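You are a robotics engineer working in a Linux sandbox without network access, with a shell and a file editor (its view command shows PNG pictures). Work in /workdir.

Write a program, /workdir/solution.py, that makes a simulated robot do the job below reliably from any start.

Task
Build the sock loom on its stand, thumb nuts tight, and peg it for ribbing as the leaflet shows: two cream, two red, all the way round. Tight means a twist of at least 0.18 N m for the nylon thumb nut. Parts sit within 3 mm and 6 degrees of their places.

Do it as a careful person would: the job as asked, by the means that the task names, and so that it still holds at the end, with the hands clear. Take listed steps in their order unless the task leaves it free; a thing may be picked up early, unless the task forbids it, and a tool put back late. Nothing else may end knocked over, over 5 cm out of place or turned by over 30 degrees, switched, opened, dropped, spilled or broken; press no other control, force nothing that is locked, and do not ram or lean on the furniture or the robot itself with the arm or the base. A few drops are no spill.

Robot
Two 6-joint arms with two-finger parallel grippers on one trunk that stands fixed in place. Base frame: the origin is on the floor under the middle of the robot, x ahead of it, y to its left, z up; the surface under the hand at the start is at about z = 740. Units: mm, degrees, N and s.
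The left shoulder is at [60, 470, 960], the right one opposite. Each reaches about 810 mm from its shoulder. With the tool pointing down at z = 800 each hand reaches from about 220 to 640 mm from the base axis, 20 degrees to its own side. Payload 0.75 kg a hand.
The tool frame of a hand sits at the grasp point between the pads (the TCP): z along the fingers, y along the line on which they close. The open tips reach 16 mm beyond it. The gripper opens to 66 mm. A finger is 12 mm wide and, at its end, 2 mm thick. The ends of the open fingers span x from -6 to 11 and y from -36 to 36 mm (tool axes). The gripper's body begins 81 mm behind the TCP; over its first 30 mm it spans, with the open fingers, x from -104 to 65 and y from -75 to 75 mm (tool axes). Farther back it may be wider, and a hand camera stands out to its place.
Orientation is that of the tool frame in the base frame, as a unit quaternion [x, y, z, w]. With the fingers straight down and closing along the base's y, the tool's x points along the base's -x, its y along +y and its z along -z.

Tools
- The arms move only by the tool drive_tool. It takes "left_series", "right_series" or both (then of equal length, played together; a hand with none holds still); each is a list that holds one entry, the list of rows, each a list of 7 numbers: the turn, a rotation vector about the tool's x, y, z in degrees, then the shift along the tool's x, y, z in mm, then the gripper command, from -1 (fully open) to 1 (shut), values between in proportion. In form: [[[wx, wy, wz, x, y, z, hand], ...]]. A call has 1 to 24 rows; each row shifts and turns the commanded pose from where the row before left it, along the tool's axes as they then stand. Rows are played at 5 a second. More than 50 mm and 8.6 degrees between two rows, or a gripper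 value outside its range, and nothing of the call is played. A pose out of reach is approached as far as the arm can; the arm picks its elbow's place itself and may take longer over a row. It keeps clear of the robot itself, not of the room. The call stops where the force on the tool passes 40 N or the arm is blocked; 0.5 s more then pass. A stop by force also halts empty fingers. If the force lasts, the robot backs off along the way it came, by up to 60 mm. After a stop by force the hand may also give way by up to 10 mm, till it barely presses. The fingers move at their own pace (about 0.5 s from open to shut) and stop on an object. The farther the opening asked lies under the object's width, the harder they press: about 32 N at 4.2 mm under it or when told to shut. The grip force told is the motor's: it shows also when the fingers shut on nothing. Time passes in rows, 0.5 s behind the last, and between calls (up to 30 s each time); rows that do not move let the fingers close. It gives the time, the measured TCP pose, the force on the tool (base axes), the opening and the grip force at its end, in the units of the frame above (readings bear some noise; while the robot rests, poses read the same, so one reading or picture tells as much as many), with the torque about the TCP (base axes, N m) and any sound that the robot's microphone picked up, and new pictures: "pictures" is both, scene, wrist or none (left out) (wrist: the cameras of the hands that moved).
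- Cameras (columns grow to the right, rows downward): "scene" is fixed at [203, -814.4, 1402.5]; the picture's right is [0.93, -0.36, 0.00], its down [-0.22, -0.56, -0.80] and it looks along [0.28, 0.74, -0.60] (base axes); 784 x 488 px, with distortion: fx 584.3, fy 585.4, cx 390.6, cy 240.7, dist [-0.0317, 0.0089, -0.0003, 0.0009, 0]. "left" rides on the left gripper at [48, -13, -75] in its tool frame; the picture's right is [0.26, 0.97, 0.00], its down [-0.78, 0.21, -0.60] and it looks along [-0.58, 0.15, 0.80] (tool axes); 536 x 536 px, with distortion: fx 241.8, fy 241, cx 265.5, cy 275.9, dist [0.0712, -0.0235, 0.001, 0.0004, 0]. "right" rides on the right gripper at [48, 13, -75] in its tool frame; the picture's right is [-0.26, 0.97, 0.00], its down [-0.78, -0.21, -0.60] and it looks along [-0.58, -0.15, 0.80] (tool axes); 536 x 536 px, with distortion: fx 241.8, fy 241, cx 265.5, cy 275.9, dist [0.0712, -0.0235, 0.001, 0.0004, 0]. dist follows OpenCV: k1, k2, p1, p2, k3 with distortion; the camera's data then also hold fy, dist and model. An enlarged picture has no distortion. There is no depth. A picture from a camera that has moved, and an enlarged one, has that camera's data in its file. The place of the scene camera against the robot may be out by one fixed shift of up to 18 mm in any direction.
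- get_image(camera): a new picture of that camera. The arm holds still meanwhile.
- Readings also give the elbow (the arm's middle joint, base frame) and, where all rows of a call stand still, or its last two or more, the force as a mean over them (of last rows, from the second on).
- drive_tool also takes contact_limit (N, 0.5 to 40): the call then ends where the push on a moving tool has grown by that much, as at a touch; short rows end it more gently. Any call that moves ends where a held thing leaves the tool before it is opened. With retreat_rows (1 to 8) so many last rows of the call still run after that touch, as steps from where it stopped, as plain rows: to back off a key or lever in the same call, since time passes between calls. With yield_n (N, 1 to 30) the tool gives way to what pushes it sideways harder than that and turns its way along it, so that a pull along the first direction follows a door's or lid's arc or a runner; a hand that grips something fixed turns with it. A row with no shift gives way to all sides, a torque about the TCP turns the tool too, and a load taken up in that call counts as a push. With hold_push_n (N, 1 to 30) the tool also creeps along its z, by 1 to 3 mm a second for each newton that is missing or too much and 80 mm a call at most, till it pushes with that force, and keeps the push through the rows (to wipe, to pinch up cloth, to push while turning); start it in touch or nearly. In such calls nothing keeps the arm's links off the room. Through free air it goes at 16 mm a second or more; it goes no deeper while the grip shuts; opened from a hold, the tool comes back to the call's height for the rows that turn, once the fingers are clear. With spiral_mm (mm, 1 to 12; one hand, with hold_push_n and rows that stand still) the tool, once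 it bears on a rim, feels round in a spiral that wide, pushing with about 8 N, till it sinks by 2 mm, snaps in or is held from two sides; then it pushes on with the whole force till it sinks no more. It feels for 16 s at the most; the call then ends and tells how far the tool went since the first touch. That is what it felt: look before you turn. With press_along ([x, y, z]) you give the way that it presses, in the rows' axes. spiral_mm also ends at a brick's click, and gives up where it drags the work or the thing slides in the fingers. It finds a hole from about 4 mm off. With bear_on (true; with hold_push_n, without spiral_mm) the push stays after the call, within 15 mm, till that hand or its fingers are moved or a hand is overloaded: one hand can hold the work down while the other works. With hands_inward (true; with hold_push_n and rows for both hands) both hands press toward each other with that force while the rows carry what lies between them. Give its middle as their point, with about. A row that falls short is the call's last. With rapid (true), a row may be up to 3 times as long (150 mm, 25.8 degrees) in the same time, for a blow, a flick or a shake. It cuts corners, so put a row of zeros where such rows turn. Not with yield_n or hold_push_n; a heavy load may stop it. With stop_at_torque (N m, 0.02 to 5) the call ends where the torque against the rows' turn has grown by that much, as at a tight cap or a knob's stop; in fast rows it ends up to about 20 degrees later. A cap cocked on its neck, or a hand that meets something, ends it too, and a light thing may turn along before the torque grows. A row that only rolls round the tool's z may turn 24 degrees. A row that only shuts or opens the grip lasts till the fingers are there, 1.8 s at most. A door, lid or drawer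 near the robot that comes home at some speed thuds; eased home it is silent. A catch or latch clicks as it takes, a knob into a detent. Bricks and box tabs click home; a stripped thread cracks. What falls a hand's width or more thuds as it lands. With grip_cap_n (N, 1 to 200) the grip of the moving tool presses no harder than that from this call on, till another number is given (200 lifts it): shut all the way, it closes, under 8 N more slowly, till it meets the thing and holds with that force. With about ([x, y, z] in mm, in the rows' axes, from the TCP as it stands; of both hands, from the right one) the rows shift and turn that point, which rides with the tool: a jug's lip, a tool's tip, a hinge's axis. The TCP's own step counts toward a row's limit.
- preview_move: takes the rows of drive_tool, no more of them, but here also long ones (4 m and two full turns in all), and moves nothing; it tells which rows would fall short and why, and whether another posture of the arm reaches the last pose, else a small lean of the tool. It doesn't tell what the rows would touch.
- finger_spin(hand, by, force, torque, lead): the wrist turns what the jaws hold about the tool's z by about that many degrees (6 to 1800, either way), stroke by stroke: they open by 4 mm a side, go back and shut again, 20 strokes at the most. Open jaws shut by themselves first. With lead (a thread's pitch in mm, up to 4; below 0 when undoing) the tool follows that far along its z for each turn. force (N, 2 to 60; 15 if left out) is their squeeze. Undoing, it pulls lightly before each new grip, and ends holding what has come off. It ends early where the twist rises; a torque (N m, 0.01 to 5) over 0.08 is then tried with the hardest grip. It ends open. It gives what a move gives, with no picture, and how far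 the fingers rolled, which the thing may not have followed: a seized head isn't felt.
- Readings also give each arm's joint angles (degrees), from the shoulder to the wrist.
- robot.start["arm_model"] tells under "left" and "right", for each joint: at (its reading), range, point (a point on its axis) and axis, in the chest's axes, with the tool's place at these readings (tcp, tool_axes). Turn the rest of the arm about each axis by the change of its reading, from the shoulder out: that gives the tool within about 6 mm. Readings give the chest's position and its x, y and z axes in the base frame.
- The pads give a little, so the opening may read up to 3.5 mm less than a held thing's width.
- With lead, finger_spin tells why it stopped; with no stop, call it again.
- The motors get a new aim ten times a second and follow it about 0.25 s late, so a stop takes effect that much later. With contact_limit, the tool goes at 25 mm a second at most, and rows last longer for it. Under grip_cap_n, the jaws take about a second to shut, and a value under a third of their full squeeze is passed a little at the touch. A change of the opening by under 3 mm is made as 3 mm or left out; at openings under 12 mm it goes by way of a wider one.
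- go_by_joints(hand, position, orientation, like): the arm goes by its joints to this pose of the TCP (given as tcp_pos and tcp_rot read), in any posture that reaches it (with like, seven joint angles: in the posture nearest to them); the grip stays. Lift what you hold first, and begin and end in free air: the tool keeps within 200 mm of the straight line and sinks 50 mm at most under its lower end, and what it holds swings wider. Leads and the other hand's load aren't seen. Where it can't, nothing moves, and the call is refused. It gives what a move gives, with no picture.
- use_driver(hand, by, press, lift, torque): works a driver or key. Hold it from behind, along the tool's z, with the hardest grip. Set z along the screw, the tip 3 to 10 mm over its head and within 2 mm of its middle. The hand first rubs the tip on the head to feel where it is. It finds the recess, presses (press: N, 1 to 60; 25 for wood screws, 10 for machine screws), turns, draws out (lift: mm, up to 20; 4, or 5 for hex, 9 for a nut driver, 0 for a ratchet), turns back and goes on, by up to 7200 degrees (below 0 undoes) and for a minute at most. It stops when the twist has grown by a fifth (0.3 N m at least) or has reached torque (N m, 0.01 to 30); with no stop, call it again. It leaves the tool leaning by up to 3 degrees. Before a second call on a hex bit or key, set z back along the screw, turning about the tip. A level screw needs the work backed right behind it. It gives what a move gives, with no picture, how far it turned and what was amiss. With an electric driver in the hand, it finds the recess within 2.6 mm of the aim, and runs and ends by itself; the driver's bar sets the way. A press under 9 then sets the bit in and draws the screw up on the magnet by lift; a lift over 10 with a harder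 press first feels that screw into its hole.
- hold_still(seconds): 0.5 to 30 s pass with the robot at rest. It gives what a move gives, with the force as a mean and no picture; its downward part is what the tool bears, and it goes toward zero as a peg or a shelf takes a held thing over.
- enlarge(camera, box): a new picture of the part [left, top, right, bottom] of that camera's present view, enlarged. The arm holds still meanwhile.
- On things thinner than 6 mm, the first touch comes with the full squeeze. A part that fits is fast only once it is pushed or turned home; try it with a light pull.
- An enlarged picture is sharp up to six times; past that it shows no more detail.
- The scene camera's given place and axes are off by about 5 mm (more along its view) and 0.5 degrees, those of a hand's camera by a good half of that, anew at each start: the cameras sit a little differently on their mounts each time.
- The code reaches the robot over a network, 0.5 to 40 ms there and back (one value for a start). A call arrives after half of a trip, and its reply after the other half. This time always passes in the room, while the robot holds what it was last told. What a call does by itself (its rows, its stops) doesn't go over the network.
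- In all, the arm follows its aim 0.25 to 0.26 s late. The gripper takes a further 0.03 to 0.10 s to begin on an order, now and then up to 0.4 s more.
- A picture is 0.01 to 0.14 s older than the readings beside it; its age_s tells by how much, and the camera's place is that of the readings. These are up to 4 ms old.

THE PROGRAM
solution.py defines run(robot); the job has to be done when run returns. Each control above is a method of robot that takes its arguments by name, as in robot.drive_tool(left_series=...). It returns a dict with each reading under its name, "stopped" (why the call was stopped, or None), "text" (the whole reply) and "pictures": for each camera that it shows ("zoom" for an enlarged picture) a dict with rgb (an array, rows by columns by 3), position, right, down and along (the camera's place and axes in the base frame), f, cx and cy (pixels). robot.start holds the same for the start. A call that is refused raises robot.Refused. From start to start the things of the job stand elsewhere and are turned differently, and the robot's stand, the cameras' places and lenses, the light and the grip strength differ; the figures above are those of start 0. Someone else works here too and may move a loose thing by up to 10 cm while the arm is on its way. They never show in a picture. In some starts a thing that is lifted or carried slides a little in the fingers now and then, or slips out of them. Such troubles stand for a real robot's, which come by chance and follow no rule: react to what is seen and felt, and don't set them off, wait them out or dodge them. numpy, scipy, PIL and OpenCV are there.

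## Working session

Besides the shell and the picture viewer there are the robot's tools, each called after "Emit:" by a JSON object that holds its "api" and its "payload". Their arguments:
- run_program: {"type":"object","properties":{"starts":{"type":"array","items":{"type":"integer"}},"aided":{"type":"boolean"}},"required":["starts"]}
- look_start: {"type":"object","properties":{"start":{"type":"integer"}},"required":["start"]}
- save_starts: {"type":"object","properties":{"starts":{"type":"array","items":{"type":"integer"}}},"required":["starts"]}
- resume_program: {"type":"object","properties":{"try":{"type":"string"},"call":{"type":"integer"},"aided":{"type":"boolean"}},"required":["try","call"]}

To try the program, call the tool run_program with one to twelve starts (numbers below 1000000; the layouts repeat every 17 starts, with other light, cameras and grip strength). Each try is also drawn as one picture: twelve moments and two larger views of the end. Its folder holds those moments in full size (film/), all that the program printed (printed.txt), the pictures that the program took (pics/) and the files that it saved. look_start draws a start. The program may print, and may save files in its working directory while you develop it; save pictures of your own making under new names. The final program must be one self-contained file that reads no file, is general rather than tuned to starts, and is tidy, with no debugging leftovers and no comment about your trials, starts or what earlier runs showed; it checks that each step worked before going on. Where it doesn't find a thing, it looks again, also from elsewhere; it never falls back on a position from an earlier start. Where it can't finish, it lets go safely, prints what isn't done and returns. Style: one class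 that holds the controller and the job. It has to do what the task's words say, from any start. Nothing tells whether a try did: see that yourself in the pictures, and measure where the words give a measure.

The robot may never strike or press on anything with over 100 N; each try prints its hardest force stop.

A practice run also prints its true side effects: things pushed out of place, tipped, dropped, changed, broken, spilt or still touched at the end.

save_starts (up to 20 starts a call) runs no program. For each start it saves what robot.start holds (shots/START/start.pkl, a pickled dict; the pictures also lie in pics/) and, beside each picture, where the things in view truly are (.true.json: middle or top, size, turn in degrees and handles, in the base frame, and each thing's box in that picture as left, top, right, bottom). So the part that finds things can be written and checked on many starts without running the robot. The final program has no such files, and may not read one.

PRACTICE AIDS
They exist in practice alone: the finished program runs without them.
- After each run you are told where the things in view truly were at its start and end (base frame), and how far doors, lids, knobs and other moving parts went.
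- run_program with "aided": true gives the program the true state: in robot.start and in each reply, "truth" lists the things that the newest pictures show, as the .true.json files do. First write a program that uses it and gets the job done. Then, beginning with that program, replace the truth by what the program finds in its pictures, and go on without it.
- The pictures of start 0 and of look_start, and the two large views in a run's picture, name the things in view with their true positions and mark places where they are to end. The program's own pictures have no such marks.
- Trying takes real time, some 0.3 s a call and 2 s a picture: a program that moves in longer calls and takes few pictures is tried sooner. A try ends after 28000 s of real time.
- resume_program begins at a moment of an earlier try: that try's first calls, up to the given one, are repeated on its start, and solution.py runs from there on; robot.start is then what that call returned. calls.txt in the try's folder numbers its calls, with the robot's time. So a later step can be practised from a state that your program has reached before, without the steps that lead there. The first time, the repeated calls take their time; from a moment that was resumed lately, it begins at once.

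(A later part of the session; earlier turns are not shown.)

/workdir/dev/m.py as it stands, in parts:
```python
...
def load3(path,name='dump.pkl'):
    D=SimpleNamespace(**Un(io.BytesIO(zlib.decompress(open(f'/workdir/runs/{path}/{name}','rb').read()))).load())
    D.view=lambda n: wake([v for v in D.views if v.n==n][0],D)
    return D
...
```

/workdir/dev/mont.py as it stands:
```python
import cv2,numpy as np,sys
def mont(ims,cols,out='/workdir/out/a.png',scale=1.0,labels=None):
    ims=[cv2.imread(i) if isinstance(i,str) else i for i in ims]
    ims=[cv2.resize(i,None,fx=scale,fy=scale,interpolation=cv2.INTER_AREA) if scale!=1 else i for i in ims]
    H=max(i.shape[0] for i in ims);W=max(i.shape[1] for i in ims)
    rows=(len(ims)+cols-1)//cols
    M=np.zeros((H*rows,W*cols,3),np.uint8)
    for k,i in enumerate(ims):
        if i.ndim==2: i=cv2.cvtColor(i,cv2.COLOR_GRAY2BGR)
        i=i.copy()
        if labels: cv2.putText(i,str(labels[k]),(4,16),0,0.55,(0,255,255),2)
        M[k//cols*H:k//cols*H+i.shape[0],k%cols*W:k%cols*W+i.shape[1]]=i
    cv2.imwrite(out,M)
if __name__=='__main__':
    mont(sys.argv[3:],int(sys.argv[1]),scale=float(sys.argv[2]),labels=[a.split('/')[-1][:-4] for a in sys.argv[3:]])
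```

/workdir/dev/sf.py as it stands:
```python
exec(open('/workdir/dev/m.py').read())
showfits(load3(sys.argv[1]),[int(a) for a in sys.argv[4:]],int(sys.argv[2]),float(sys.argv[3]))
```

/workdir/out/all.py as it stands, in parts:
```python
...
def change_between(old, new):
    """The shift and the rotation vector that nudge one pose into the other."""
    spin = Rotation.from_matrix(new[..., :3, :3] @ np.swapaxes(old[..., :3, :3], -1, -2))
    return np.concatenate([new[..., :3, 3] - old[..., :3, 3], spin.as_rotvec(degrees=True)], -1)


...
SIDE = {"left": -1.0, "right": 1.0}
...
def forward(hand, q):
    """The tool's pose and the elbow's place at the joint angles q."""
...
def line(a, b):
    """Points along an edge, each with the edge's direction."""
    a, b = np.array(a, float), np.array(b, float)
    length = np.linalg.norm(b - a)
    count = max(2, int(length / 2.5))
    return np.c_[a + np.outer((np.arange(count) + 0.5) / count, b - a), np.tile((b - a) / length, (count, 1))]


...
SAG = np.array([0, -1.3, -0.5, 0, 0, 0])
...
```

```bash
cd /workdir && cat > dev/sum.py <<'E'
import sys,re
for run in sys.argv[1:]:
    print('==',run); cur=None
    def flush():
        if cur: print(cur[0],'|',' '.join(cur[1]))
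    for l in open(f'/workdir/runs/{run}/log.txt'):
        l=l.rstrip()
        if l.startswith(('MOVE','TIGHTEN')):
            flush(); l=re.sub(r'\s+',' ',l); l=re.sub(r' grip .*','',l).replace('MOVE ','').replace('. ',' ').replace('.]',']').replace('tilt ','/'); cur=[l,[]]
        elif l.startswith(('STOCK','END','CRASH','ADJUST')):
            flush(); cur=None
            if not l.startswith('ADJUST'): print(' '.join(l.split()[:11]))
        elif cur is None:
            if l.startswith('TROUBLE'): print(l[:100])
        elif l.startswith('    off'): cur[1].append('o'+l.split()[-1].strip(']['))
        elif l.startswith('    fit loom'): cur[1].append('L'+l.split()[3].lstrip('0'))
        elif 'CONFIRM' in l: cur[1].append('OK' if 'True' in l else 'NO')
        elif l.startswith('TROUBLE'): cur[1].append('!!'+l[8:].split('<')[0][:50]+'<'+l.split('<')[1])
        elif 'LAST' in l: cur[1].append(' '.join(l.split()[-4:]))
        elif 'SOUND' in l: cur[1].append(l[-60:])
    flush()
E
python3 dev/sum.py 022_start17 | head -6; python3 dev/sum.py 022_start19 022_start27
```

```text
== 022_start17
STOCK n=86 t=94 cpu=104 .. .. .... ...... ...... stan(486,-24,748) 1.1
n=86 t=94 cros(333,253,751) -> seat [484 46 766] left 10.4 /15 15 | L.88/190 L.94/105 o o1.7 o1.6 o1.1 L.70/239 OK
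n=110 t=156 cros(536,201,750) -> rest [357 120 748] left 22.6 /0 0 | 
n=126 t=180 cros(357,120,748) -> seat [486 -94 766] right 13.5 /30 30 | L.85/143 L.93/43 !!the loom is not where it was < measure_loom  L.79/2564
STOCK n=196 t=246 cpu=46 x. .. .... ...... ...... stan(486,-24,748) 1.1
== 022_start19
STOCK n=86 t=92 cpu=88 .. .. .... ...... ...... stan(496,23,748) 0.3
n=86 t=92 cros(509,298,749) -> seat [496 93 766] left 9.5 /0 0 | L.86/205 L.84/109 o4.4 o0.3 o-1.8 L.77/226 NO
n=114 t=158 cros(496,92,767) -> seat [499 92 771] left 9.4 /0 0 | L1.00/28 !!the loom is not where it was < measure_loom  L.75/2158
STOCK n=179 t=212 cpu=31 x. .. .... ...... ...... stan(496,22,748) 0.4
n=179 t=212 cros(437,219,749) -> rest [ 368 -120 748] left 23.1 /30 30 | 
n=195 t=266 cros(368,-120,748) -> seat [496 -48 766] right 10.0 /15 15 | L.74/104 L.92/47 !!the loom is not where it was < measure_loom  L.81/7870
STOCK n=263 t=328 cpu=55 x. .. .... ...... ...... stan(496,22,749) 0.3
n=263 t=328 cros(369,-119,750) -> seat [496 -48 767] right 10.0 /15 15 | L.72/103 L.94/48 !!the loom is not where it was < measure_loom  L.77/5717
STOCK n=331 t=416 cpu=58 x. .. .... ...... ...... stan(496,22,749) 0.3
n=331 t=416 cros(368,-122,749) -> seat [496 -48 767] right 10.0 /15 15 | L.77/92 L.86/48 !!the loom is not where it was < measure_loom  L.68/2552
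STOCK n=399 t=504 cpu=66 x. .. .... ...... ...... stan(496,22,748) 0.3
n=399 t=504 cros(368,-123,750) -> seat [496 -48 766] right 10.0 /15 15 | L.73/107 L.90/47 !!the loom is not where it was < measure_loom  L.82/7874
STOCK n=467 t=592 cpu=46 x. .. .... ...... ...... stan(496,22,749) 0.3
n=467 t=592 cros(367,-124,749) -> seat [496 -48 767] right 10.1 /15 15 | L.74/102 L.84/49 !!the loom is not where it was < measure_loom  L.76/5642
STOCK n=535 t=680 cpu=57 x. .. .... ...... ...... stan(495,22,749) 0.3
n=535 t=680 cros(365,-124,749) -> seat [496 -48 767] right 10.0 /15 15 | L.71/105 L.88/64 o3.9 o0.7 L.74/121 !!the cross bar is not in its seat < confirm  L.57/2187 L.75/2935
STOCK n=610 t=770 cpu=47 xx .. .... ...... ...... stan(496,23,748) 0.4
n=610 t=770 rail(556,-422,749) -> rest [368 -80 748] right 22.5 /1 0 | 
n=626 t=822 rail(368,-80,748) -> seat [532 23 776] left 13.9 /30 30 | L.93/298 L.81/258 o18.9 o-0.3 L.89/456 OK
n=648 t=852 rail(578,-252,749) -> seat [460 21 776] right 12.4 /15 15 | L.78/463 L.83/353 o21.4 o L.74/543 OK
n=671 t=884 thum(586,414,748) -> seat [532 98 797] left 9.2 /15 15 | L.74/384 L.75/251 L.76/362 o6.3 L.72/499 OK
TIGHTEN n=692 t=915 [532 98 798] | L.81/243 OK 32 36 37 42
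n=882 t=1161 thum(397,375,748) -> rest [368 40 749] left 19.0 /0 0 | 
n=896 t=1183 thum(368,40,749) -> seat [532 -54 797] right 11.0 /15 15 | L.71/481 L.69/315 L.87/222 o6.3 L.82/265 OK
TIGHTEN n=920 t=1216 [533 -53 797] | L.86/422 OK 29 35 37 45
n=1120 t=1470 thum(500,367,748) -> seat [460 98 797] left 8.4 /0 0 | L.82/451 L.84/320 L.63/315 o7.1 L.73/549 OK
TIGHTEN n=1144 t=1502 [460 97 797] | L.69/440 OK 21 22 44 49
n=1303 t=1719 thum(637,450,748) -> seat [455 -51 798] left 11.4 /30 30 | !!the fingers missed the thumb nut < take  L.66/9804
STOCK n=1363 t=1761 cpu=45 xx xx TTT. ...... ...... stan(493,23,748) -1.2
n=1363 t=1761 thum(669,424,748) -> seat [456 -52 796] left 11.5 /30 30 | !!the fingers missed the thumb nut < take  L.67/6898
STOCK n=1425 t=1834 cpu=34 xx xx TTT. ...... ...... stan(497,23,748) -1.7
n=1425 t=1834 thum(712,346,739) -> seat [459 -52 796] left 12.2 /30 30 | !!no thumb nut can be brought to its seat < choose  L.67/3953
STOCK n=1480 t=1902 cpu=51 xx xx TTT. ...... ...... stan(497,24,748) -1.6
TROUBLE no thumb nut is to be seen < choose < choose < work < work < build < run < <module>
STOCK n=1532 t=1962 cpu=38 xx xx TTT. ...... ...... stan(497,24,748) -1.6
n=1532 t=1962 thum(712,345,739) -> seat [459 -51 796] left 12.1 /30 30 | !!no thumb nut can be brought to its seat < choose  L.58/5823 L.58/5867
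STOCK n=1586 t=2028 cpu=81 x. .. TTT. ...... ...... stan(497,23,748) -1.7
TROUBLE no cross bar is to be seen < choose < choose < work < work < build < run < <module>
STOCK n=1638 t=2088 cpu=55 x. xx TTT. ...... ...... stan(497,23,748) -1.6
TROUBLE no cross bar is to be seen < choose < choose < work < work < build < run < <module>
END n=1641 t=2123 real=4430 ['a cross bar is not in place
== 022_start27
STOCK n=86 t=94 cpu=89 .. .. .... ...... ...... stan(433,18,748) -0.1
n=86 t=94 cros(334,288,749) -> seat [433 88 766] left 9.4 /0 0 | L.81/145 L.89/87 o o4.7 L.88/83 o o L.89/89 o4.7 o4.7 L.89/95 o6.2 o5.2 L.99/90 o5.1 o5.2 L.98/90 o4.8 o4.8 !!the cross bar does not go in < lower_into  L.73/2060
STOCK n=210 t=246 cpu=39 .. .. .... ...... ...... stan(435,21,748) -0.1
n=210 t=246 cros(334,287,750) -> seat [435 91 766] left 9.4 /0 0 | L.81/144 L.97/93 o1.2 o1.1 L.87/241 OK
n=233 t=306 cros(447,208,749) -> seat [434 -53 767] left 16.0 /30 30 | L.86/129 L.96/49 !!the loom is not where it was < measure_loom  L.86/8024
STOCK n=300 t=365 cpu=74 x. .. .... ...... ...... stan(433,18,749) -0.1
n=300 t=365 cros(447,207,749) -> seat [432 -52 767] left 15.6 /30 30 | L.82/129 L.96/51 !!the loom is not where it was < measure_loom  L.78/5404
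STOCK n=370 t=461 cpu=68 x. .. .... ...... ...... stan(433,19,749) -0.1
n=370 t=461 cros(445,208,749) -> seat [432 -51 767] left 15.6 /30 30 | L.82/141 L.95/57 !!the loom is not where it was < measure_loom  L.85/3095
STOCK n=440 t=556 cpu=59 x. .. .... ...... ...... stan(433,18,749) -0.1
n=440 t=556 cros(442,209,749) -> seat [433 -52 767] left 15.6 /30 30 | L.83/129 L.87/79 o0.9 o0.9 L.91/293 OK
n=464 t=618 rail(619,-319,749) -> seat [469 16 776] right 12.7 /30 30 | L.88/251 L.77/154 o22.3 o-0.7 L.85/382 OK
n=487 t=652 rail(512,-257,750) -> seat [398 20 776] right 10.2 /15 15 | L.77/346 L.70/248 o26.8 o26.3 L.81/257 o27.7 o23.3 o0.6 L.76/489 OK
n=521 t=695 thum(505,362,748) -> seat [469 95 796] left 8.3 /0 0 | L.75/285 L.84/214 L.69/312 o6.5 L.70/504 OK
TIGHTEN n=544 t=728 [470 94 797] | L.63/385 OK 14 21 36 47
n=695 t=942 thum(551,443,748) -> seat [468 -58 797] left 14.4 /30 30 | !!the fingers missed the thumb nut < take  L.80/11031
STOCK n=753 t=984 cpu=52 xx xx T... ...... ...... stan(431,18,749) 0.7
n=753 t=984 thum(570,387,748) -> seat [467 -57 797] left 13.6 /30 30 | L.77/334 L.83/275 L.87/303 o9.5 L.83/277 o6.2 L.67/209 OK
TIGHTEN n=786 t=1061 [469 -57 796] | L.75/349 OK 15 24 43 42
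n=943 t=1282 thum(494,416,748) -> seat [393 93 797] left 8.4 /1 0 | L.70/439 L.72/309 L.71/367 o8.3 L.63/337 o5.7 L.66/472 OK
TIGHTEN n=970 t=1323 [395 94 798] | L.81/455 OK 19 38 35 50
n=1128 t=1544 thum(630,383,752)L89 -> rest [ 301 -111 763] left 34.9 /31 30 | 
n=1144 t=1574 thum(301,-111,763)L90 -> seat [395 -59 798] right 19.2 /46 45 | !!no thumb nut can be brought to its seat < choose  L.73/7551
STOCK n=1199 t=1618 cpu=29 xx xx TTT. ...... ...... stan(428,20,749) 1.9
n=1199 t=1618 thum(301,-108,761)L90 -> seat [393 -57 797] right 19.1 /45 45 | L.79/515 L.79/410 L.81/468 o5.8 L.78/818 OK
TIGHTEN n=1221 t=1682 [393 -56 797] | L.63/344 OK 14 25 45 55
n=1373 t=1895 peg(548,-189,748) -> seat [463 33 783] right 10.3 /30 30 | L.81/395 L.86/393 o5.7 o0.5 L.90/332 OK
n=1396 t=1925 peg(614,-129,748) -> seat [463 59 782] right 14.3 /30 30 | L.75/339 L.85/323 o9.3 o0.2 L.81/271 OK
n=1417 t=1951 peg(461,-242,748) -> seat [441 -35 781] right 8.7 /15 15 | L.78/577 L.69/322 o6.6 o-0.1 L.69/425 OK
n=1438 t=1980 peg(472,-425,748) -> seat [418 -37 781] right 8.4 /0 0 | L.79/359 L.75/231 o11.4 o10.3 o0.8 L.70/352 OK
n=1466 t=2017 peg(473,-355,748) -> seat [391 32 782] right 8.8 /15 15 | L.69/532 L.69/393 o9.2 o-0.3 L.72/559 OK
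n=1489 t=2048 peg(377,-443,739) -> seat [391 56 783] right 11.6 /15 15 | L.76/352 L.82/348 o8.3 o-0.4 L.83/434 OK
n=1512 t=2082 pegR(583,-185,748) -> seat [464 11 783] right 10.5 /15 15 | L.80/461 !!a pose is out of reach < play  L.66/4044
STOCK n=1579 t=2139 cpu=26 xx xx TTTT xxxxxx ...... stan(428,21,749) 1.9
n=1579 t=2139 pegR(456,-151,748) -> seat [464 11 783] right 10.4 /14 15 | L.79/425 L.85/253 o10.8 o-0.1 L.74/386 OK
n=1601 t=2192 pegR(586,-184,748) -> seat [465 -13 782] right 9.0 /15 15 | L.83/520 L.86/240 o13.6 o10.2 o-0.2 L.69/282 !!the peg is not in its seat < confirm  L.65/9240
STOCK n=1680 t=2262 cpu=32 xx xx TTTT xxxxxx xx.... stan(427,21,749) 1.8
n=1680 t=2262 pegR(559,-152,748) -> seat [438 79 782] right 11.7 /30 30 | L.78/214 L.75/155 o9.3 o0.5 L.79/177 OK
n=1701 t=2319 pegR(476,-187,748) -> seat [415 78 781] right 12.3 /30 30 | L.76/237 L.74/182 o8.9 o0.2 L.76/227 OK
n=1723 t=2348 pegR(404,-388,748) -> seat [393 8 782] right 9.0 /15 15 | L.79/392 L.76/300 o9.5 o-1.4 L.79/386 OK
n=1744 t=2378 pegR(431,-202,756) -> seat [393 -17 784] right 9.6 /1 0 | L.70/254 L.64/162 o9.3 o-1.1 L.69/285 OK L.65/6647
STOCK n=1815 t=2436 cpu=30 xx xx TTTT xxxxxx xxxxxx stan(428,21,749) 1.8
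END n=1816 t=2468 real=4883 []
```

```bash
cd /workdir && grep -A14 -E "MOVE n=(1303|1363) " runs/022_start19/log.txt | cut -c1-140 | grep -v "v1[0-9]*+"; grep -A10 -E "MOVE n=(695|753|1128|1144) " runs/022_start27/log.txt | cut -c1-140| grep -v "v[0-9]*+"
```

```text
MOVE n=1303 t=1719 thum(637,450,748) -> seat [455. -51. 798.] left 11.4 tilt 30 30 grip [-1.  0. 21.]
    fit thumb nut v1305 0.95/81 [-0.8 -0.2  1.9 -0.4  0.   0. ]
    fit thumb nut v1305 0.64/53 [-0.7 -0.2  6.9 -0.5  0.8 -0. ]
  1306 slide z=802.0 F [-5. -0.  4.] w 34.6 [-8.6  2.8 -9.1  0.3  1.2  0.3]
  1307 slide z=783.2 F [-8.  1.  4.] w 34.6 [-10.3   1.1  -9.9   0.3   1.7  -0.1]
  1308 slide z=767.9 F [-20.   1.  16.] w 34.6 [-11.9   2.1  -3.2   0.6   1.7  -0.1]
  1309 slide z=767.6 F [-22.   0.  21.] w 34.3 [-10.3   1.9  -3.4   0.3   1.5  -0.2]
  1310 slide z=767.3 F [-20.   3.  20.] w 34.3 [-8.4  1.7 -3.8  0.3  1.  -0.1]
TROUBLE the fingers missed the thumb nut < take < work < work < build < run < <module> < _run_code
  1314 slide z=811.3 F [ 1.  0. -5.] w 11.0 [-10.5   0.2 -16.3   0.1   2.    0.1]
--
MOVE n=1363 t=1761 thum(669,424,748) -> seat [456. -52. 796.] left 11.5 tilt 30 30 grip [-1.  0. 21.]
    fit thumb nut v1367 0.86/74 [-0.3  0.2  1.8 -0.7  0.5 -0. ]
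    fit thumb nut v1367 0.49/39 [-0.1  0.3  6.6 -0.5  1.1 -0. ]
  1368 slide z=794.0 F [-11.   1.   2.] w 35.0 [-12.7   4.3 -16.8   0.3   1.9  -0.2]
  1369 slide z=779.8 F [-5.  1.  3.] w 35.0 [-12.1   1.1 -13.    0.4   1.6  -0.3]
  1370 slide z=767.7 F [-26.   2.  21.] w 35.2 [-13.3   0.2  -3.1   0.6   1.7  -0.8]
  1371 slide z=767.2 F [-24.   0.  21.] w 35.0 [-12.1   0.3  -3.6  -0.1   1.7  -0.1]
  1372 slide z=767.6 F [-26.   2.  22.] w 35.2 [-11.5  -0.2  -3.3   0.2   1.4  -0.3]
TROUBLE the fingers missed the thumb nut < take < work < work < build < run < <module> < _run_code
  1376 slide z=813.7 F [ 6. -0. -4.] w 11.0 [ -9.    0.5 -14.1   0.2   1.2  -0.3]
MOVE n=695 t=942 thum(551,443,748) -> seat [468. -58. 797.] left 14.4 tilt 30 30 grip [-1. -0. 21.]
    fit thumb nut v697 0.98/80 [-0.4  0.4  2.9 -0.1 -0.2 -0. ]
    fit thumb nut v697 0.60/49 [-0.3  0.4  7.8 -0.3  0.8  0. ]
  698 slide z=812.0 F [ 2. -0.  4.] w 34.7 [-0.2 -1.1  0.  -0.1 -0.1 -0. ]
  699 slide z=794.0 F [ 2. -1.  3.] w 34.7 [-0.1 -0.5 -0.   0.1 -0.1 -0.1]
  700 slide z=770.7 F [-6.  2.  4.] w 34.7 [-0.4 -0.1 -1.2  0.   0.4  0.2]
TROUBLE the fingers missed the thumb nut < take < work < work < build < run < <module> < _run_code
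  704 slide z=832.0 F [-0.  1. -4.] w 11.1 [-0.8  0.1  1.1  0.2 -0.1 -0.2]
--
MOVE n=753 t=984 thum(570,387,748) -> seat [467. -57. 797.] left 13.6 tilt 30 30 grip [-1.  1. 21.]
    fit thumb nut v757 0.93/79 [-0.   0.4  2.1 -0.3  0.2  0. ]
    fit thumb nut v757 0.60/50 [ 0.1  0.5  7.1 -0.2  1.  -0. ]
  758 slide z=808.9 F [ 1. -2.  3.] w 35.0 [-2.2 -1.2 -2.2  0.1  0.8 -0.3]
  759 slide z=792.7 F [ 2. -1.  3.] w 35.0 [ 0.1  0.4 -0.5  0.   0.1 -0. ]
  760 slide z=771.6 F [-7.  0.  4.] w 35.0 [-0.5  1.8  0.4  0.1 -0.1  0.4]
  761 slide z=769.8 F [-5.  1.  4.] w 35.0 [-1.2  0.4 -1.3 -0.1  0.3  0.2]
  762 slide z=770.9 F [-2. -1. -1.] w 35.0 [-0.  -1.1 -0.3 -0.3 -0.1 -0.1]
  764 slide z=833.7 F [ 2. -0. -4.] w 23.1 [-0.5 -0.9  2.7 -0.1 -0.5 -0.2]
    fit held thumb nut v766 0.90/81 [ 0.6  0.9 -0.1 -0.   0.6  0. ]
    held 1 [ 0.6  0.9 -0.1  0.1  0.6 -0. ]
--
MOVE n=1128 t=1544 thum(630,383,752)L89 -> rest [ 301. -111.  763.] left 34.9 tilt 31 30 grip [-10.   0.  10.]
    fit thumb nut v1131 0.87/66 [-0.4  0.2  1.2 -0.   0.7 -0.1]
  1132 slide z=803.4 F [ 1. -1.  3.] w 35.0 [ 0.2 -2.2  0.5 -0.1  0.3 -0.1]
  1133 slide z=784.6 F [ 3. -1.  4.] w 35.0 [-0.1 -1.2 -0.3 -0.   0.3  0.2]
  1134 slide z=762.3 F [ 1. -1.  3.] w 35.0 [-1.1  0.1 -0.6 -0.7  0.3  0.1]
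  1136 slide z=820.7 F [ 3. -1. -5.] w 23.1 [ 0.8  0.  -1.2  0.1 -0.1  0.1]
    fit held thumb nut v1139 0.86/66 [-1.5  1.1  0.1  0.3  0.6  0.5]
    held 1 [-1.5  1.2  0.2  0.4  0.4  0.7]
  1140 slide z=779.3 F [-4.  9.  4.] w 23.1 [ 1.3  4.7 -2.3  0.9  0.1  0.6]
  1141 slide z=770.0 F [-5. 11.  6.] w 23.1 [ 1.8  2.1  0.4  0.2 -0.3  0.5]
  1144 slide z=824.2 F [-0. -0. -5.] w 34.2 [-0.1  1.2 -4.1  0.2 -0.1 -0.1]
MOVE n=1144 t=1574 thum(301,-111,763)L90 -> seat [395. -59. 798.] right 19.2 tilt 46 45 grip [-4.  1. 20.]
    fit thumb nut v1147 0.61/65 [  1.7   2.4 -10.3   1.   -0.   -0.9]
TROUBLE no thumb nut can be brought to its seat < choose < choose < work < work < build < run < <module>
  1149 slide z=882.8 F [-2.  0. -6.] w 66.0 [-3.9 -0.3 -0.3  0.   0.3  0.7]
```

```bash
cd /workdir && cat > dev/tr.py <<'E'
exec(open('/workdir/dev/m.py').read())
D=load3(sys.argv[1]); a,b=int(sys.argv[2]),int(sys.argv[3])
print(D.offset)
for n,h,aim,q,F,T,sag in D.trace:
    if a<=n<=b:
        r=[l for l in D.log if l['n']==n][0]['res']
        print(n,h[0],'aim',aim.round(1),'q-aim',(q-aim).round(1),'sag',sag.round(1),'j3',r[h+'_joint angles'][2],'F',F,r['stopped'])
E
python3 dev/tr.py 022_start19 1300 1314; python3 dev/tr.py 022_start19 1363 1376; python3 dev/tr.py 022_start27 694 704
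```

```text
{'left': array([-0.32,  0.39, -0.75,  0.06, -1.62,  3.25]), 'right': array([ 0.99,  0.26, -0.39, -1.97, -3.57, -0.84])}
1300 l aim [ 43.1  48.5  58.   -0.   72.7 -61.4] q-aim [ 0.2 -0.2  3.4 -0.1 -2.   2. ] sag [-0.3 -0.5 -2.5  0.1  1.7 -1.4] j3 0.0 F [2.2, -2.0, 2.0] None
1301 l aim [ 43.1  43.   54.3  -0.   80.8 -60.8] q-aim [ 0.2  0.8  4.4 -0.  -2.3  1.3] sag [-0.3 -0.5 -2.5  0.1  1.7 -1.4] j3 0.0 F [1.3, -1.0, -5.3] None
1302 l aim [ 43.1  43.   54.3  -0.   80.8 -60.8] q-aim [ 0.3  0.6  4.4 -0.2 -2.3  1.4] sag [-0.2 -0.3 -2.5  0.1  1.8 -1.4] j3 0.0 F [5.1, -4.2, -3.5] None
1304 l aim [ 2.1 35.2 84.8 -4.4 28.5  4.6] q-aim [-0.1  0.3  3.8 -1.2 -1.5  1.5] sag [-0.2 -0.3 -2.5  0.1  1.8 -1.4] j3 0.0 F [9.7, -0.6, -4.4] None
1306 l aim [ 3.  39.1 84.7 -3.2 26.   3.8] q-aim [-0.6 -0.9  4.5 -1.5 -2.   2.4] sag [ 0.2  0.2 -2.5  0.5  1.7 -1.5] j3 0.0 F [-5.2, -0.3, 3.8] None
1307 l aim [ 3.1 41.2 84.9 -3.2 23.9  3.9] q-aim [-0.6 -0.9  4.4 -1.2 -1.7  2. ] sag [ 0.3  0.2 -2.5  0.8  1.8 -1.7] j3 0.0 F [-7.9, 0.8, 3.7] None
1308 l aim [ 2.8 43.8 84.8 -3.8 21.3  4.8] q-aim [-0.3 -1.9  4.9 -1.8 -1.1  2.2] sag [ 0.3  0.2 -2.5  0.9  1.8 -1.8] j3 0.0 F [-20.1, 1.3, 15.6] None
1309 l aim [ 2.8 44.4 84.8 -3.3 21.1  4.3] q-aim [-0.4 -2.2  4.6 -1.5 -1.1  1.9] sag [ 0.3  0.7 -2.5  1.2  1.6 -2. ] j3 0.0 F [-21.8, 0.5, 20.9] None
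1310 l aim [ 3.2 44.4 84.8 -3.2 20.9  4.6] q-aim [-0.8 -2.   4.5 -1.9 -1.5  1.9] sag [ 0.4  0.7 -2.5  1.3  1.5 -1.9] j3 0.0 F [-19.6, 2.9, 20.5] None
1311 l aim [ 3.2 44.4 84.8 -3.2 20.9  4.6] q-aim [ 1.  -1.9  4.4 -1.8 -1.9  2.4] sag [ 0.5  0.7 -2.5  1.5  1.5 -2. ] j3 0.0 F [-15.5, -1.8, 16.3] None
1312 l aim [ 4.7 43.2 86.7 -3.5 20.5  5. ] q-aim [-0.5 -0.9  3.1 -1.6 -2.4  2.1] sag [ 0.5  0.7 -2.5  1.5  1.5 -2. ] j3 0.0 F [6.3, 0.8, 6.4] None
1313 l aim [ 4.7 43.2 86.7 -3.5 20.5  5. ] q-aim [-0.8 -1.   3.3 -2.2 -2.7  2.6] sag [ 0.5  0.7 -2.5  1.5  1.5 -2. ] j3 0.0 F [2.6, 2.0, 5.4] None
1314 l aim [ 4.4 35.  86.8 -2.5 27.   3.8] q-aim [-0.4  0.8  4.5 -1.7 -2.   2.5] sag [ 0.5  0.7 -2.5  1.5  1.5 -2. ] j3 0.0 F [0.6, 0.1, -5.0] None
{'left': array([-0.32,  0.39, -0.75,  0.06, -1.62,  3.25]), 'right': array([ 0.99,  0.26, -0.39, -1.97, -3.57, -0.84])}
1364 r aim [ -0.2 -17.1 115.2   0.   79.6  -9.8] q-aim [ 0.6  1.4 -0.4 -0.   0.2  0.5] sag [ 0.1 -0.4 -1.6 -0.1  0.3  0.4] j3 0.0 F [5.9, 0.5, 1.7] None
1365 l aim [  3.3  43.3  73.6   4.8  32.7 -11.5] q-aim [-0.8 -1.4  5.8 -0.4 -2.5  1. ] sag [-0.6  0.7 -2.5  0.3  1.4 -1.7] j3 0.0 F [-10.8, -0.4, 1.7] None
1366 l aim [  3.3  43.3  73.6   4.8  32.7 -11.5] q-aim [-0.8 -1.4  5.7 -0.5 -2.8  0.6] sag [ 0.2  0.7 -2.5  0.3  1.8 -1.5] j3 0.0 F [-7.2, 0.4, 3.5] None
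1368 l aim [  3.7  45.3  73.6   6.6  31.9 -12.9] q-aim [-0.8 -1.2  5.4 -0.1 -2.8  0.7] sag [ 0.2  0.7 -2.5  0.3  1.8 -1.5] j3 0.0 F [-10.7, 0.6, 2.3] None
1369 l aim [  4.   47.   73.8   6.9  29.7 -12.8] q-aim [-0.7 -1.3  5.3 -0.5 -2.7  0.8] sag [ 0.4  0.5 -2.5  0.2  2.  -1.1] j3 0.0 F [-5.3, 1.2, 2.7] None
1370 l aim [  3.7  49.6  73.7   7.6  27.3 -13.7] q-aim [-0.3 -2.6  5.5 -0.7 -1.5  0.8] sag [ 0.4  0.6 -2.5  0.3  2.  -1.1] j3 0.0 F [-25.7, 2.5, 21.4] None
1371 l aim [  3.4  49.7  73.7   7.7  27.2 -13.2] q-aim [-0.1 -2.5  5.3  0.1 -1.4  0.2] sag [ 0.3  0.7 -2.5  0.4  1.9 -0.9] j3 0.0 F [-24.5, 0.3, 21.1] None
1372 l aim [  3.7  49.7  73.7   7.3  27.1 -13. ] q-aim [-0.3 -2.5  5.3 -0.2 -1.6  0.4] sag [ 0.4  0.7 -2.5  0.2  1.7 -0.7] j3 0.0 F [-26.5, 1.8, 22.1] None
1373 l aim [  3.7  49.7  73.7   7.3  27.1 -13. ] q-aim [ 1.2 -2.1  4.6 -0.2 -1.9  0.8] sag [ 0.3  0.7 -2.5  0.2  1.7 -0.7] j3 0.0 F [-19.4, -1.1, 16.5] None
1374 l aim [  5.2  48.3  75.9   7.3  26.9 -12.9] q-aim [-0.3 -1.   3.3  0.1 -2.7  0.6] sag [ 0.3  0.7 -2.5  0.2  1.7 -0.7] j3 0.0 F [3.5, -1.7, 8.1] None
1375 l aim [  5.2  48.3  75.9   7.3  26.9 -12.9] q-aim [-0.6 -1.   3.2 -0.  -2.7  0.5] sag [ 0.3  0.7 -2.5  0.2  1.7 -0.7] j3 0.0 F [-0.3, 1.0, 5.9] None
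1376 l aim [  4.9  40.7  75.8   5.8  33.1 -11.2] q-aim [-0.3  0.4  4.9  0.1 -3.  -0.1] sag [ 0.3  0.7 -2.5  0.2  1.7 -0.7] j3 0.0 F [5.6, -0.2, -4.5] None
{'left': array([-1.03,  0.05, -0.28,  3.66,  1.  , -0.14]), 'right': array([ 0.04,  0.25, -0.47, -0.68,  1.81,  1.82])}
694 l aim [ 42.8  44.6  51.1  -0.3  80.8 -58.4] q-aim [ 0.5  1.9  1.2  0.1 -0.1 -0.4] sag [-0.5 -1.1 -0.9 -0.2 -0.1  0.3] j3 0.0 F [0.5, -1.3, -4.0] None
696 l aim [  6.1  22.3 109.  -27.9  19.1  41.2] q-aim [ 0.4  1.7 -0.4  2.4  0.5 -3.2] sag [-0.5 -1.1 -0.9 -0.2 -0.1  0.3] j3 0.0 F [9.7, -1.6, -4.2] None
698 l aim [  6.9  26.1 110.3 -32.9  16.4  46.6] q-aim [ 0.   0.2  0.   0.8  0.2 -1.1] sag [-0.2 -1.  -0.3 -0.9 -0.2  1.3] j3 0.0 F [2.1, -0.1, 3.7] None
699 l aim [  6.2  28.7 110.4 -38.4  14.2  52.2] q-aim [ 0.6  0.2  0.   0.5  0.2 -0.9] sag [-0.3 -1.  -0.3 -0.8 -0.1  1.1] j3 0.0 F [1.7, -0.8, 2.8] None
700 l aim [  6.4  31.9 109.6 -47.2  11.9  61.3] q-aim [ 0.4  0.4  0.5  2.   0.6 -2.2] sag [-0.3 -1.  -0.4 -0.7 -0.1  1. ] j3 0.0 F [-6.4, 1.8, 4.5] None
701 l aim [  6.4  31.9 109.6 -47.2  11.9  61.3] q-aim [ 0.4  0.4  0.5  3.   0.2 -3.2] sag [-0.4 -1.1 -0.2 -1.1 -0.3  1.4] j3 0.0 F [-6.2, 1.8, 3.1] None
702 l aim [  6.5  31.2 109.9 -45.3  11.8  59.5] q-aim [ 0.4  1.1  0.2  3.3  0.4 -3.3] sag [-0.4 -1.1 -0.2 -1.1 -0.3  1.4] j3 0.0 F [-1.0, -0.3, -1.6] None
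703 l aim [  6.5  31.2 109.9 -45.3  11.8  59.5] q-aim [ 0.4  1.1  0.1  1.7  0.2 -1.8] sag [-0.4 -1.1 -0.2 -1.1 -0.3  1.4] j3 0.0 F [2.2, 0.3, -0.2] None
704 l aim [  6.5  22.1 108.9 -26.5  19.3  40.1] q-aim [ 0.4  1.6  0.8  0.6  0.1 -1. ] sag [-0.4 -1.1 -0.2 -1.1 -0.3  1.4] j3 0.0 F [-0.3, 1.1, -3.6] None
```

```bash
cd /workdir && python3 dev/sf.py 022_start27 3 0.6 697 757 1131 1147 ; grep -A16 -E "MOVE n=(1512) " runs/022_start27/log.txt | cut -c1-140;  grep -A32 -E "MOVE n=(1601) " runs/022_start27/log.txt | cut -c1-140 | tail -12; python3 dev/tr.py 022_start27 1519 1526
```

```text
MOVE n=1512 t=2082 pegR(583,-185,748) -> seat [464.  11. 783.] right 10.5 tilt 15 15 grip [ 1.  1. 51.]
    fit peg v1514 0.97/110 [1.4 0.2 0.7 0.1 0.3 0. ]
  1515 slide z=846.4 F [3. 1. 4.] w 21.8 [ 3.3  2.9  7.   0.4 -0.9  0. ]
  1516 slide z=827.6 F [2. 1. 3.] w 21.8 [ 3.4  3.4  6.3  0.5 -0.7  0.1]
  1517 slide z=806.5 F [2. 1. 4.] w 21.8 [ 4.2  3.8  7.2  0.4 -0.8  0. ]
  1518 slide z=805.6 F [ 6.  3. -0.] w 21.8 [ 4.9  3.1  6.2  0.6 -1.  -0.1]
  1519 slide z=805.5 F [7. 4. 1.] w 21.8 [ 4.8  2.5  6.1  0.3 -0.9  0. ]
  1521 slide z=866.0 F [ 1. -0. -6.] w 12.4 [ 2.9  1.2  0.9  0.2 -0.5  0.1]
    fit held peg v1523 0.68/73 [ -3.8  -1.1   5.3   0.  -12.6  -0. ]
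    held 1 [ -3.5  -1.2   5.4   0.2 -12.1  -0. ]
    fit loom v1523 0.80/461 [ 0.1  0.4 -0.3  0.4  0.4 -0.1]
TROUBLE a pose is out of reach < play < play < follow < slide < slide < lower_into < put
STOP 1523 ht_width: 12.4 | right_grip_force: 33.0 | right_joint angles: [48.3, 55.4, 0.0, 32.5, 6.7, 75.8, -25.9] | right_elbow: [246.8, -26
  1524 slide z=931.4 F [ -9. -10.  -1.] w 12.4 [ 1.6  1.1  1.6  0.2 -0.2 -0.2]
  1526 slide z=805.5 F [2. 0. 3.] w 12.4 [ 4.1  2.3  6.1  0.5 -0.9 -0. ]
  1529 slide z=871.3 F [ 0. -0. -5.] w 23.5 [ 2.3  2.6  1.   0.3 -0.   0.1]
    fit loom v1532+ 0.66/4044 [-0.9 -0.4  0.2  0.2  0.4  0.1]
  1620 slide z=859.4 F [1. 2. 3.] w 12.1 [0.3 0.7 4.4 0.4 0.  0. ]
  1621 slide z=854.3 F [3. 2. 3.] w 12.1 [-0.1 -0.4 -0.7 -0.1  0.   0. ]
  1622 slide z=847.2 F [-0.  0.  3.] w 12.1 [ 0.4  0.4  2.2  0.  -0.   0. ]
    off [ 0.6 10.2]
  1623 slide z=836.8 F [1. 1. 6.] w 12.1 [ 0.8  1.   3.8  0.  -0.1  0. ]
    off [ 1.3 -0.2]
  1626 slide z=893.7 F [ 1. -0. -5.] w 23.1 [-0.5 -0.8 -3.5 -0.6  0.4  0. ]
    fit loom v1628 0.69/282 [-0.3  4.8 -0.7 -0.8  0.4 -0.6]
    fit peg v1628 0.47/45 [ 1.9 -1.2  2.6 -2.  -0.6  0. ]
TROUBLE the peg is not in its seat < confirm < confirm < work < work < build < run < <module>
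  1630 slide z=956.9 F [-14. -15.  -4.] w 66.0 [ 0.6  0.2 -0.4 -0.1 -0.  -0.3]
    fit loom v1633+ 0.65/9240 [-1.  -4.6  0.8  0.   0.7  0.3]
{'left': array([-1.03,  0.05, -0.28,  3.66,  1.  , -0.14]), 'right': array([ 0.04,  0.25, -0.47, -0.68,  1.81,  1.82])}
1519 r aim [28.1 47.5 63.7  0.5 51.5 -0.7] q-aim [ 0.3  2.8 -2.9 -0.   1.5 -1.2] sag [-0.2 -2.8  1.5 -0.2 -1.4  1.4] j3 0.0 F [6.8, 3.7, 0.6] None
1520 r aim [28.1 47.5 63.7  0.5 51.5 -0.7] q-aim [ 0.3  2.8 -2.8  0.   1.2 -1.2] sag [-0.3 -2.8  1.5 -0.1 -1.5  1.4] j3 0.0 F [10.2, 6.3, 1.0] None
1521 r aim [28.1 42.2 58.7  0.3 59.2 -0.4] q-aim [ 0.3  3.9 -1.8  0.   1.1 -1.5] sag [-0.3 -2.8  1.5 -0.1 -1.5  1.4] j3 0.0 F [1.0, -0.3, -5.8] None
1522 r aim [ 48.1  53.7  33.8   6.2  76.4 -23.2] q-aim [ 0.2  2.  -1.8 -0.1  1.2 -0.9] sag [-0.3 -2.9  1.5 -0.1 -1.4  1.4] j3 0.0 F [-11.1, -11.9, -1.4] None
1524 r aim [ 47.9  55.9  23.1   5.8  84.2 -21.8] q-aim [ 0.4  3.4 -4.2  0.   2.6 -1.2] sag [-0.4 -2.8  1.5 -0.1 -1.4  1.3] j3 0.0 F [-8.9, -10.4, -0.7] None
1525 r aim [27.6 43.2 60.6  0.4 59.  -0.5] q-aim [ 0.4  1.8 -2.4  0.2  1.1 -1.6] sag [-0.4 -3.2  1.5 -0.  -1.6  1.3] j3 0.0 F [1.9, 1.3, 3.4] None
1526 r aim [28.4 48.3 63.7  0.5 51.4 -0.5] q-aim [-0.1  1.8 -2.5  0.1  1.2 -1.5] sag [-0.2 -2.8  1.5 -0.1 -1.4  1.3] j3 0.0 F [2.2, 0.5, 2.6] None
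```

```bash
cd /workdir && cat > dev/tr2.py <<'E'
exec(open('/workdir/dev/m.py').read())
ims=[]
for run in sys.argv[1:]:
  D=load3(run)
  for hand in SIDE:
    im=np.full((260,1500,3),255,np.uint8); cv2.line(im,(0,130),(1500,130),(0,0,0))
    N=D.trace[-1][0]
    for n in range(0,N,100): cv2.line(im,(int(n*1500/N),120),(int(n*1500/N),140),(0,0,0)); cv2.putText(im,str(n),(int(n*1500/N),250),0,.4,(0,0,0))
    for n,h,aim,q,F,T,sag in D.trace:
        if h!=hand: continue
        d=change_between(forward(h,aim-SAG)[0],forward(h,q)[0])
        for k,c in enumerate([(0,0,255),(0,160,0),(255,0,0)]): cv2.circle(im,(int(n*1500/N),int(130-d[k]*5)),1,c,-1)
    cv2.putText(im,run+hand,(5,15),0,.5,(0,0,0)); ims.append(im)
cv2.imwrite('/workdir/out/a.png',np.vstack(ims))
E
python3 dev/tr2.py 022_start19 022_start27
```

```text
(no output)
```

View /workdir/out/a.png

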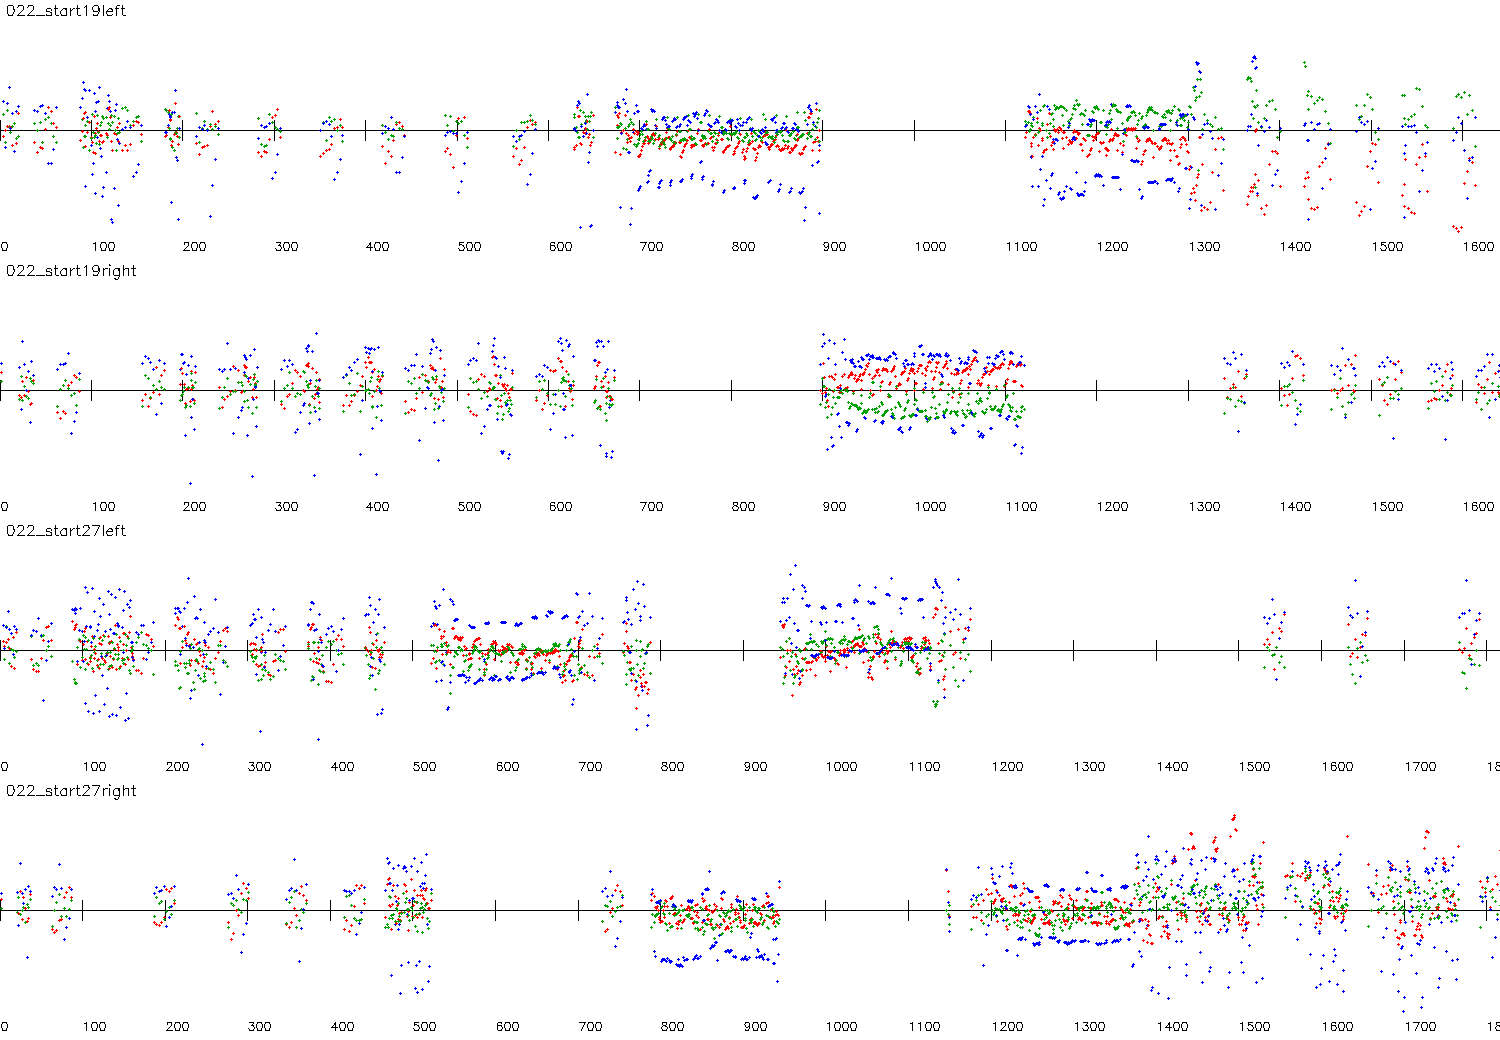

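```bash
cd /workdir && grep -A9 -E "MOVE n=(350) " runs/022_start21/log.txt | cut -c1-140; grep -E "^    held" runs/022_start21/log.txt | cut -c1-80 | head -14; for s in 17 18 33; do grep -E "^    held" runs/022_start$s/log.txt | awk '{gsub(/[\[\]]/," "); if ($3*$3+$4*$4+$5*$5>4 || $7*$7>2) print}' ; done; grep -E "fit (cross bar|rail|thumb nut|peg) v[0-9]+\+" runs/022_start19/log.txt | awk '{gsub(/[\[\]]/," "); print $2,$(NF-7),$(NF-6)}' | tr '\n' ';' | sed 's/cross/b/g;s/thumb/n/g;s/rail/r/g;s/peg/p/g' | cut -c1-3500; grep STOCK runs/022_start27/log.txt | head -1 | tr ' ' '\n' | grep thum
```

```text
MOVE n=350 t=430 cros(558,232,749) -> seat [436. 138. 766.] left 8.6 tilt 0 0 grip [ 0.  3. 29.]
    fit cross bar v354 0.98/332 [-0.2 -0.   0.2  0.4  0.  -0.1]
  355 slide z=815.7 F [ 1. -0.  2.] w 57.4 [ 1.4  3.  -2.7 -0.1  0.2  0.3]
  356 slide z=799.8 F [1. 0. 3.] w 57.4 [-0.1  0.  -0.7 -0.   0.3 -0.1]
  357 slide z=778.4 F [2. 1. 2.] w 57.4 [-0.6  0.1 -0.1 -0.   0.3 -0.1]
TROUBLE stopped in row 7 (left hand): the held thing left the tool; the commanded pose is now the measured one < play < play < follow < slid
STOP 359 right_elbow: [29.1, -470.0, 1263.8] | left joints allow a turn about the tool's z of: [190.0, -150.0] | chest position: [0.1, 0.0, 
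  362 slide z=909.2 F [ 2.  0. -5.] w 10.9 [ 0.6 -1.2 11.3 -0.7 -0.8 -0.1]
    fit loom v365+ 0.87/6255 [-0.3 -0.3  0.2  0.   0.2 -0. ]
    fit cross bar v365+ 0.46/1067 [-0.2  1.   5.   1.6  0.5  0. ]
    held 1 [-1.1 -0.2 -0.2 -0.2 -0.3  0.1]
    held 1 [-0.2 -0.2 -1.1 -0.  -0.3  0.1]
    held 1 [-0.2 -0.2 -1.  -0.1  0.  -0. ]
    held 1 [ 0.3 -0.2 -0.6  0.1 -0.   0.2]
    held 1 [-0.  -0.3 -0.2 -0.1  0.   0.1]
    held 1 [-0.5 -0.2 -0.9  0.  -0.1 -0.1]
    held 1 [-0.3 -0.2 -0.7  0.2 -0.4 -0.1]
    held 1 [-0.4 -0.2 -0.1  0.  -0.   0.1]
    held 1 [-0.7 -0.2 -1.2  0.1 -0.1  0. ]
    held 1 [-0.5 -0.2 -1.1  0.1 -0.3  0.1]
    held 1 [-0.1 -0.2 -1.   0.1 -0.1 -0. ]
    held 1 [ 0.1 -0.2 -0.7 -0.  -0.  -0.1]
    held 1 [-0.6 -0.2  1.1 -0.1 -0.3  0. ]
b v39+ 0.39/591;b v39+ 0.38/567;b v132+ 0.95/841;b v132+ 0.33/304;r v132+ 0.47/389;r v132+ 0.33/352;b v216+ 0.97/2502;b v216+ 0.45/1261;r v216+ 0.42/1243;r v216+ 0.36/681;b v284+ 0.94/1455;b v284+ 0.37/592;r v284+ 0.39/770;r v284+ 0.37/614;b v352+ 0.89/823;b v352+ 0.33/306;r v352+ 0.34/273;r v352+ 0.34/369;b v420+ 0.97/2476;b v420+ 0.47/1295;r v420+ 0.43/1280;r v420+ 0.38/744;b v488+ 0.93/1436;b v488+ 0.37/596;r v488+ 0.39/736;r v488+ 0.35/543;b v563+ 0.93/901;b v563+ 0.96/928;r v563+ 0.44/448;r v563+ 0.40/458;b v1316+ 0.94/998;b v1316+ 0.89/1477;r v1316+ 0.95/2166;r v1316+ 0.93/1762;n v1316+ 0.91/524;n v1316+ 0.91/785;n v1316+ 0.84/435;n v1316+ 0.17/112;p v1316+ 0.29/135;p v1316+ 0.24/103;p v1316+ 0.25/124;p v1316+ 0.31/140;p v1316+ 0.22/156;p v1316+ 0.26/154;b v1378+ 0.90/829;b v1378+ 0.89/942;r v1378+ 0.90/1405;r v1378+ 0.89/1166;n v1378+ 0.89/348;n v1378+ 0.90/314;n v1378+ 0.82/181;n v1378+ 0.23/75;p v1378+ 0.31/97;p v1378+ 0.29/108;p v1378+ 0.28/68;p v1378+ 0.29/62;p v1378+ 0.21/85;p v1378+ 0.31/115;b v1433+ 0.89/493;b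 v1433+ 0.91/432;r v1433+ 0.95/799;r v1433+ 0.93/929;n v1433+ 0.88/149;n v1433+ 0.80/107;n v1433+ 0.89/187;n v1433+ 0.18/33;p v1433+ 0.29/55;p v1433+ 0.32/65;p v1433+ 0.25/57;p v1433+ 0.26/54;p v1433+ 0.22/17;p v1433+ 0.17/21;b v1485+ 0.93/1223;b v1485+ 0.92/1382;r v1485+ 0.97/2040;r v1485+ 0.93/1722;n v1485+ 0.93/520;n v1485+ 0.93/709;n v1485+ 0.90/490;n v1485+ 0.25/133;p v1485+ 0.33/169;p v1485+ 0.27/133;p v1485+ 0.26/131;p v1485+ 0.29/130;p v1485+ 0.19/97;p v1485+ 0.24/132;b v1539+ 0.73/708;b v1539+ 0.68/643;r v1539+ 0.65/1111;r v1539+ 0.64/818;b v1591+ 0.71/530;b v1591+ 0.64/483;r v1591+ 0.93/813;r v1591+ 0.88/937;n v1591+ 0.89/153;n v1591+ 0.87/117;n v1591+ 0.85/152;n v1591+ 0.20/34;p v1591+ 0.32/48;p v1591+ 0.25/49;p v1591+ 0.27/38;p v1591+ 0.23/40;p v1591+ 0.22/25;p v1591+ 0.24/36;
thum(505,362,748)
thum(494,417,748)
thum(630,383,752)L89
thum(551,442,748)
```

```bash
cd /workdir && python3 dev/sf.py 022_start27 4 0.6 697 1147 1628 97; grep -A28 "MOVE n=86 " runs/022_start19/log.txt | tail -9 | cut -c1-120;  grep -A32 "MOVE n=535 " runs/022_start19/log.txt | tail -14 | cut -c1-120
```

```text
  106 slide z=808.0 F [-4.  3.  1.] w 43.4 [ 1.8  1.5  0.5 -0.1 -0.1  0.2]
  107 slide z=806.3 F [-2.  2. -1.] w 43.4 [-1.7  1.2 -1.2  0.5  0.4 -0.1]
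  108 slide z=796.8 F [-6.  4.  3.] w 43.4 [-2.2  0.6 -0.7  0.4  0.5 -0.2]
    off [2.5 0.3]
  109 slide z=794.7 F [-7.  6.  6.] w 43.4 [-2.1  0.7  2.2  0.3  0.3 -0.2]
    off [ 2.4 -1.8]
  112 slide z=851.6 F [ 4. -3. -5.] w 54.5 [-0.1  0.5 -1.  -0.1 -0.1  0. ]
    fit loom v114 0.77/226 [ 0.1  0.6  0.4  1.  -0.2 -0.1]
    fit cross bar v114 1.00/338 [-2.5  0.3 -3.8 -0.  -0.1 -0. ]
  553 slide z=796.8 F [-12. -13.   2.] w 43.4 [ 1.   0.6  4.7  0.1 -0.3  0.2]
    off [1.3 0.7]
  556 slide z=862.9 F [ 2.  2. -4.] w 54.5 [ 0.7  0.1  2.7  0.1 -0.3 -0.4]
    fit loom v558 0.74/121 [-9.4  0.3 -0.2 -0.5 -0.2  0.2]
    fit cross bar v558 0.48/149 [ 0.8  1.4  2.1  4.1 -0.   0.1]
TROUBLE the cross bar is not in its seat < confirm < confirm < work < work < build < run < <module>
  560 slide z=918.6 F [-4. -5. -4.] w 66.0 [-0.4 -0.6 -5.7 -0.3  0.2 -0.1]
    fit loom v563+ 0.57/2187 [ 5.5 -0.3 -1.  -0.  -0.1 -0.1]
    fit loom v563+ 0.75/2935 [ 0.6 -0.8 -1.   0.2  0.3  0.4]
    fit cross bar v563+ 0.93/901 [ 0.2 -0.1  0.5 -0.2 -0.   0. ]
    fit cross bar v563+ 0.96/928 [ 0.5 -0.6  0.4  0.3 -0.1  0.2]
    fit rail v563+ 0.44/448 [ 0.1  1.   6.1  0.  -2.4  0.1]
    fit rail v563+ 0.40/458 [ 0.8 -0.   2.5  0.3 -3.4  0.1]
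STOCK n=610 t=770 cpu=47 xx .. .... ...... ...... stan(496,23,748) 0.4 peg (478,-253,750) 17 rail(578,-252,749) rail(556
```

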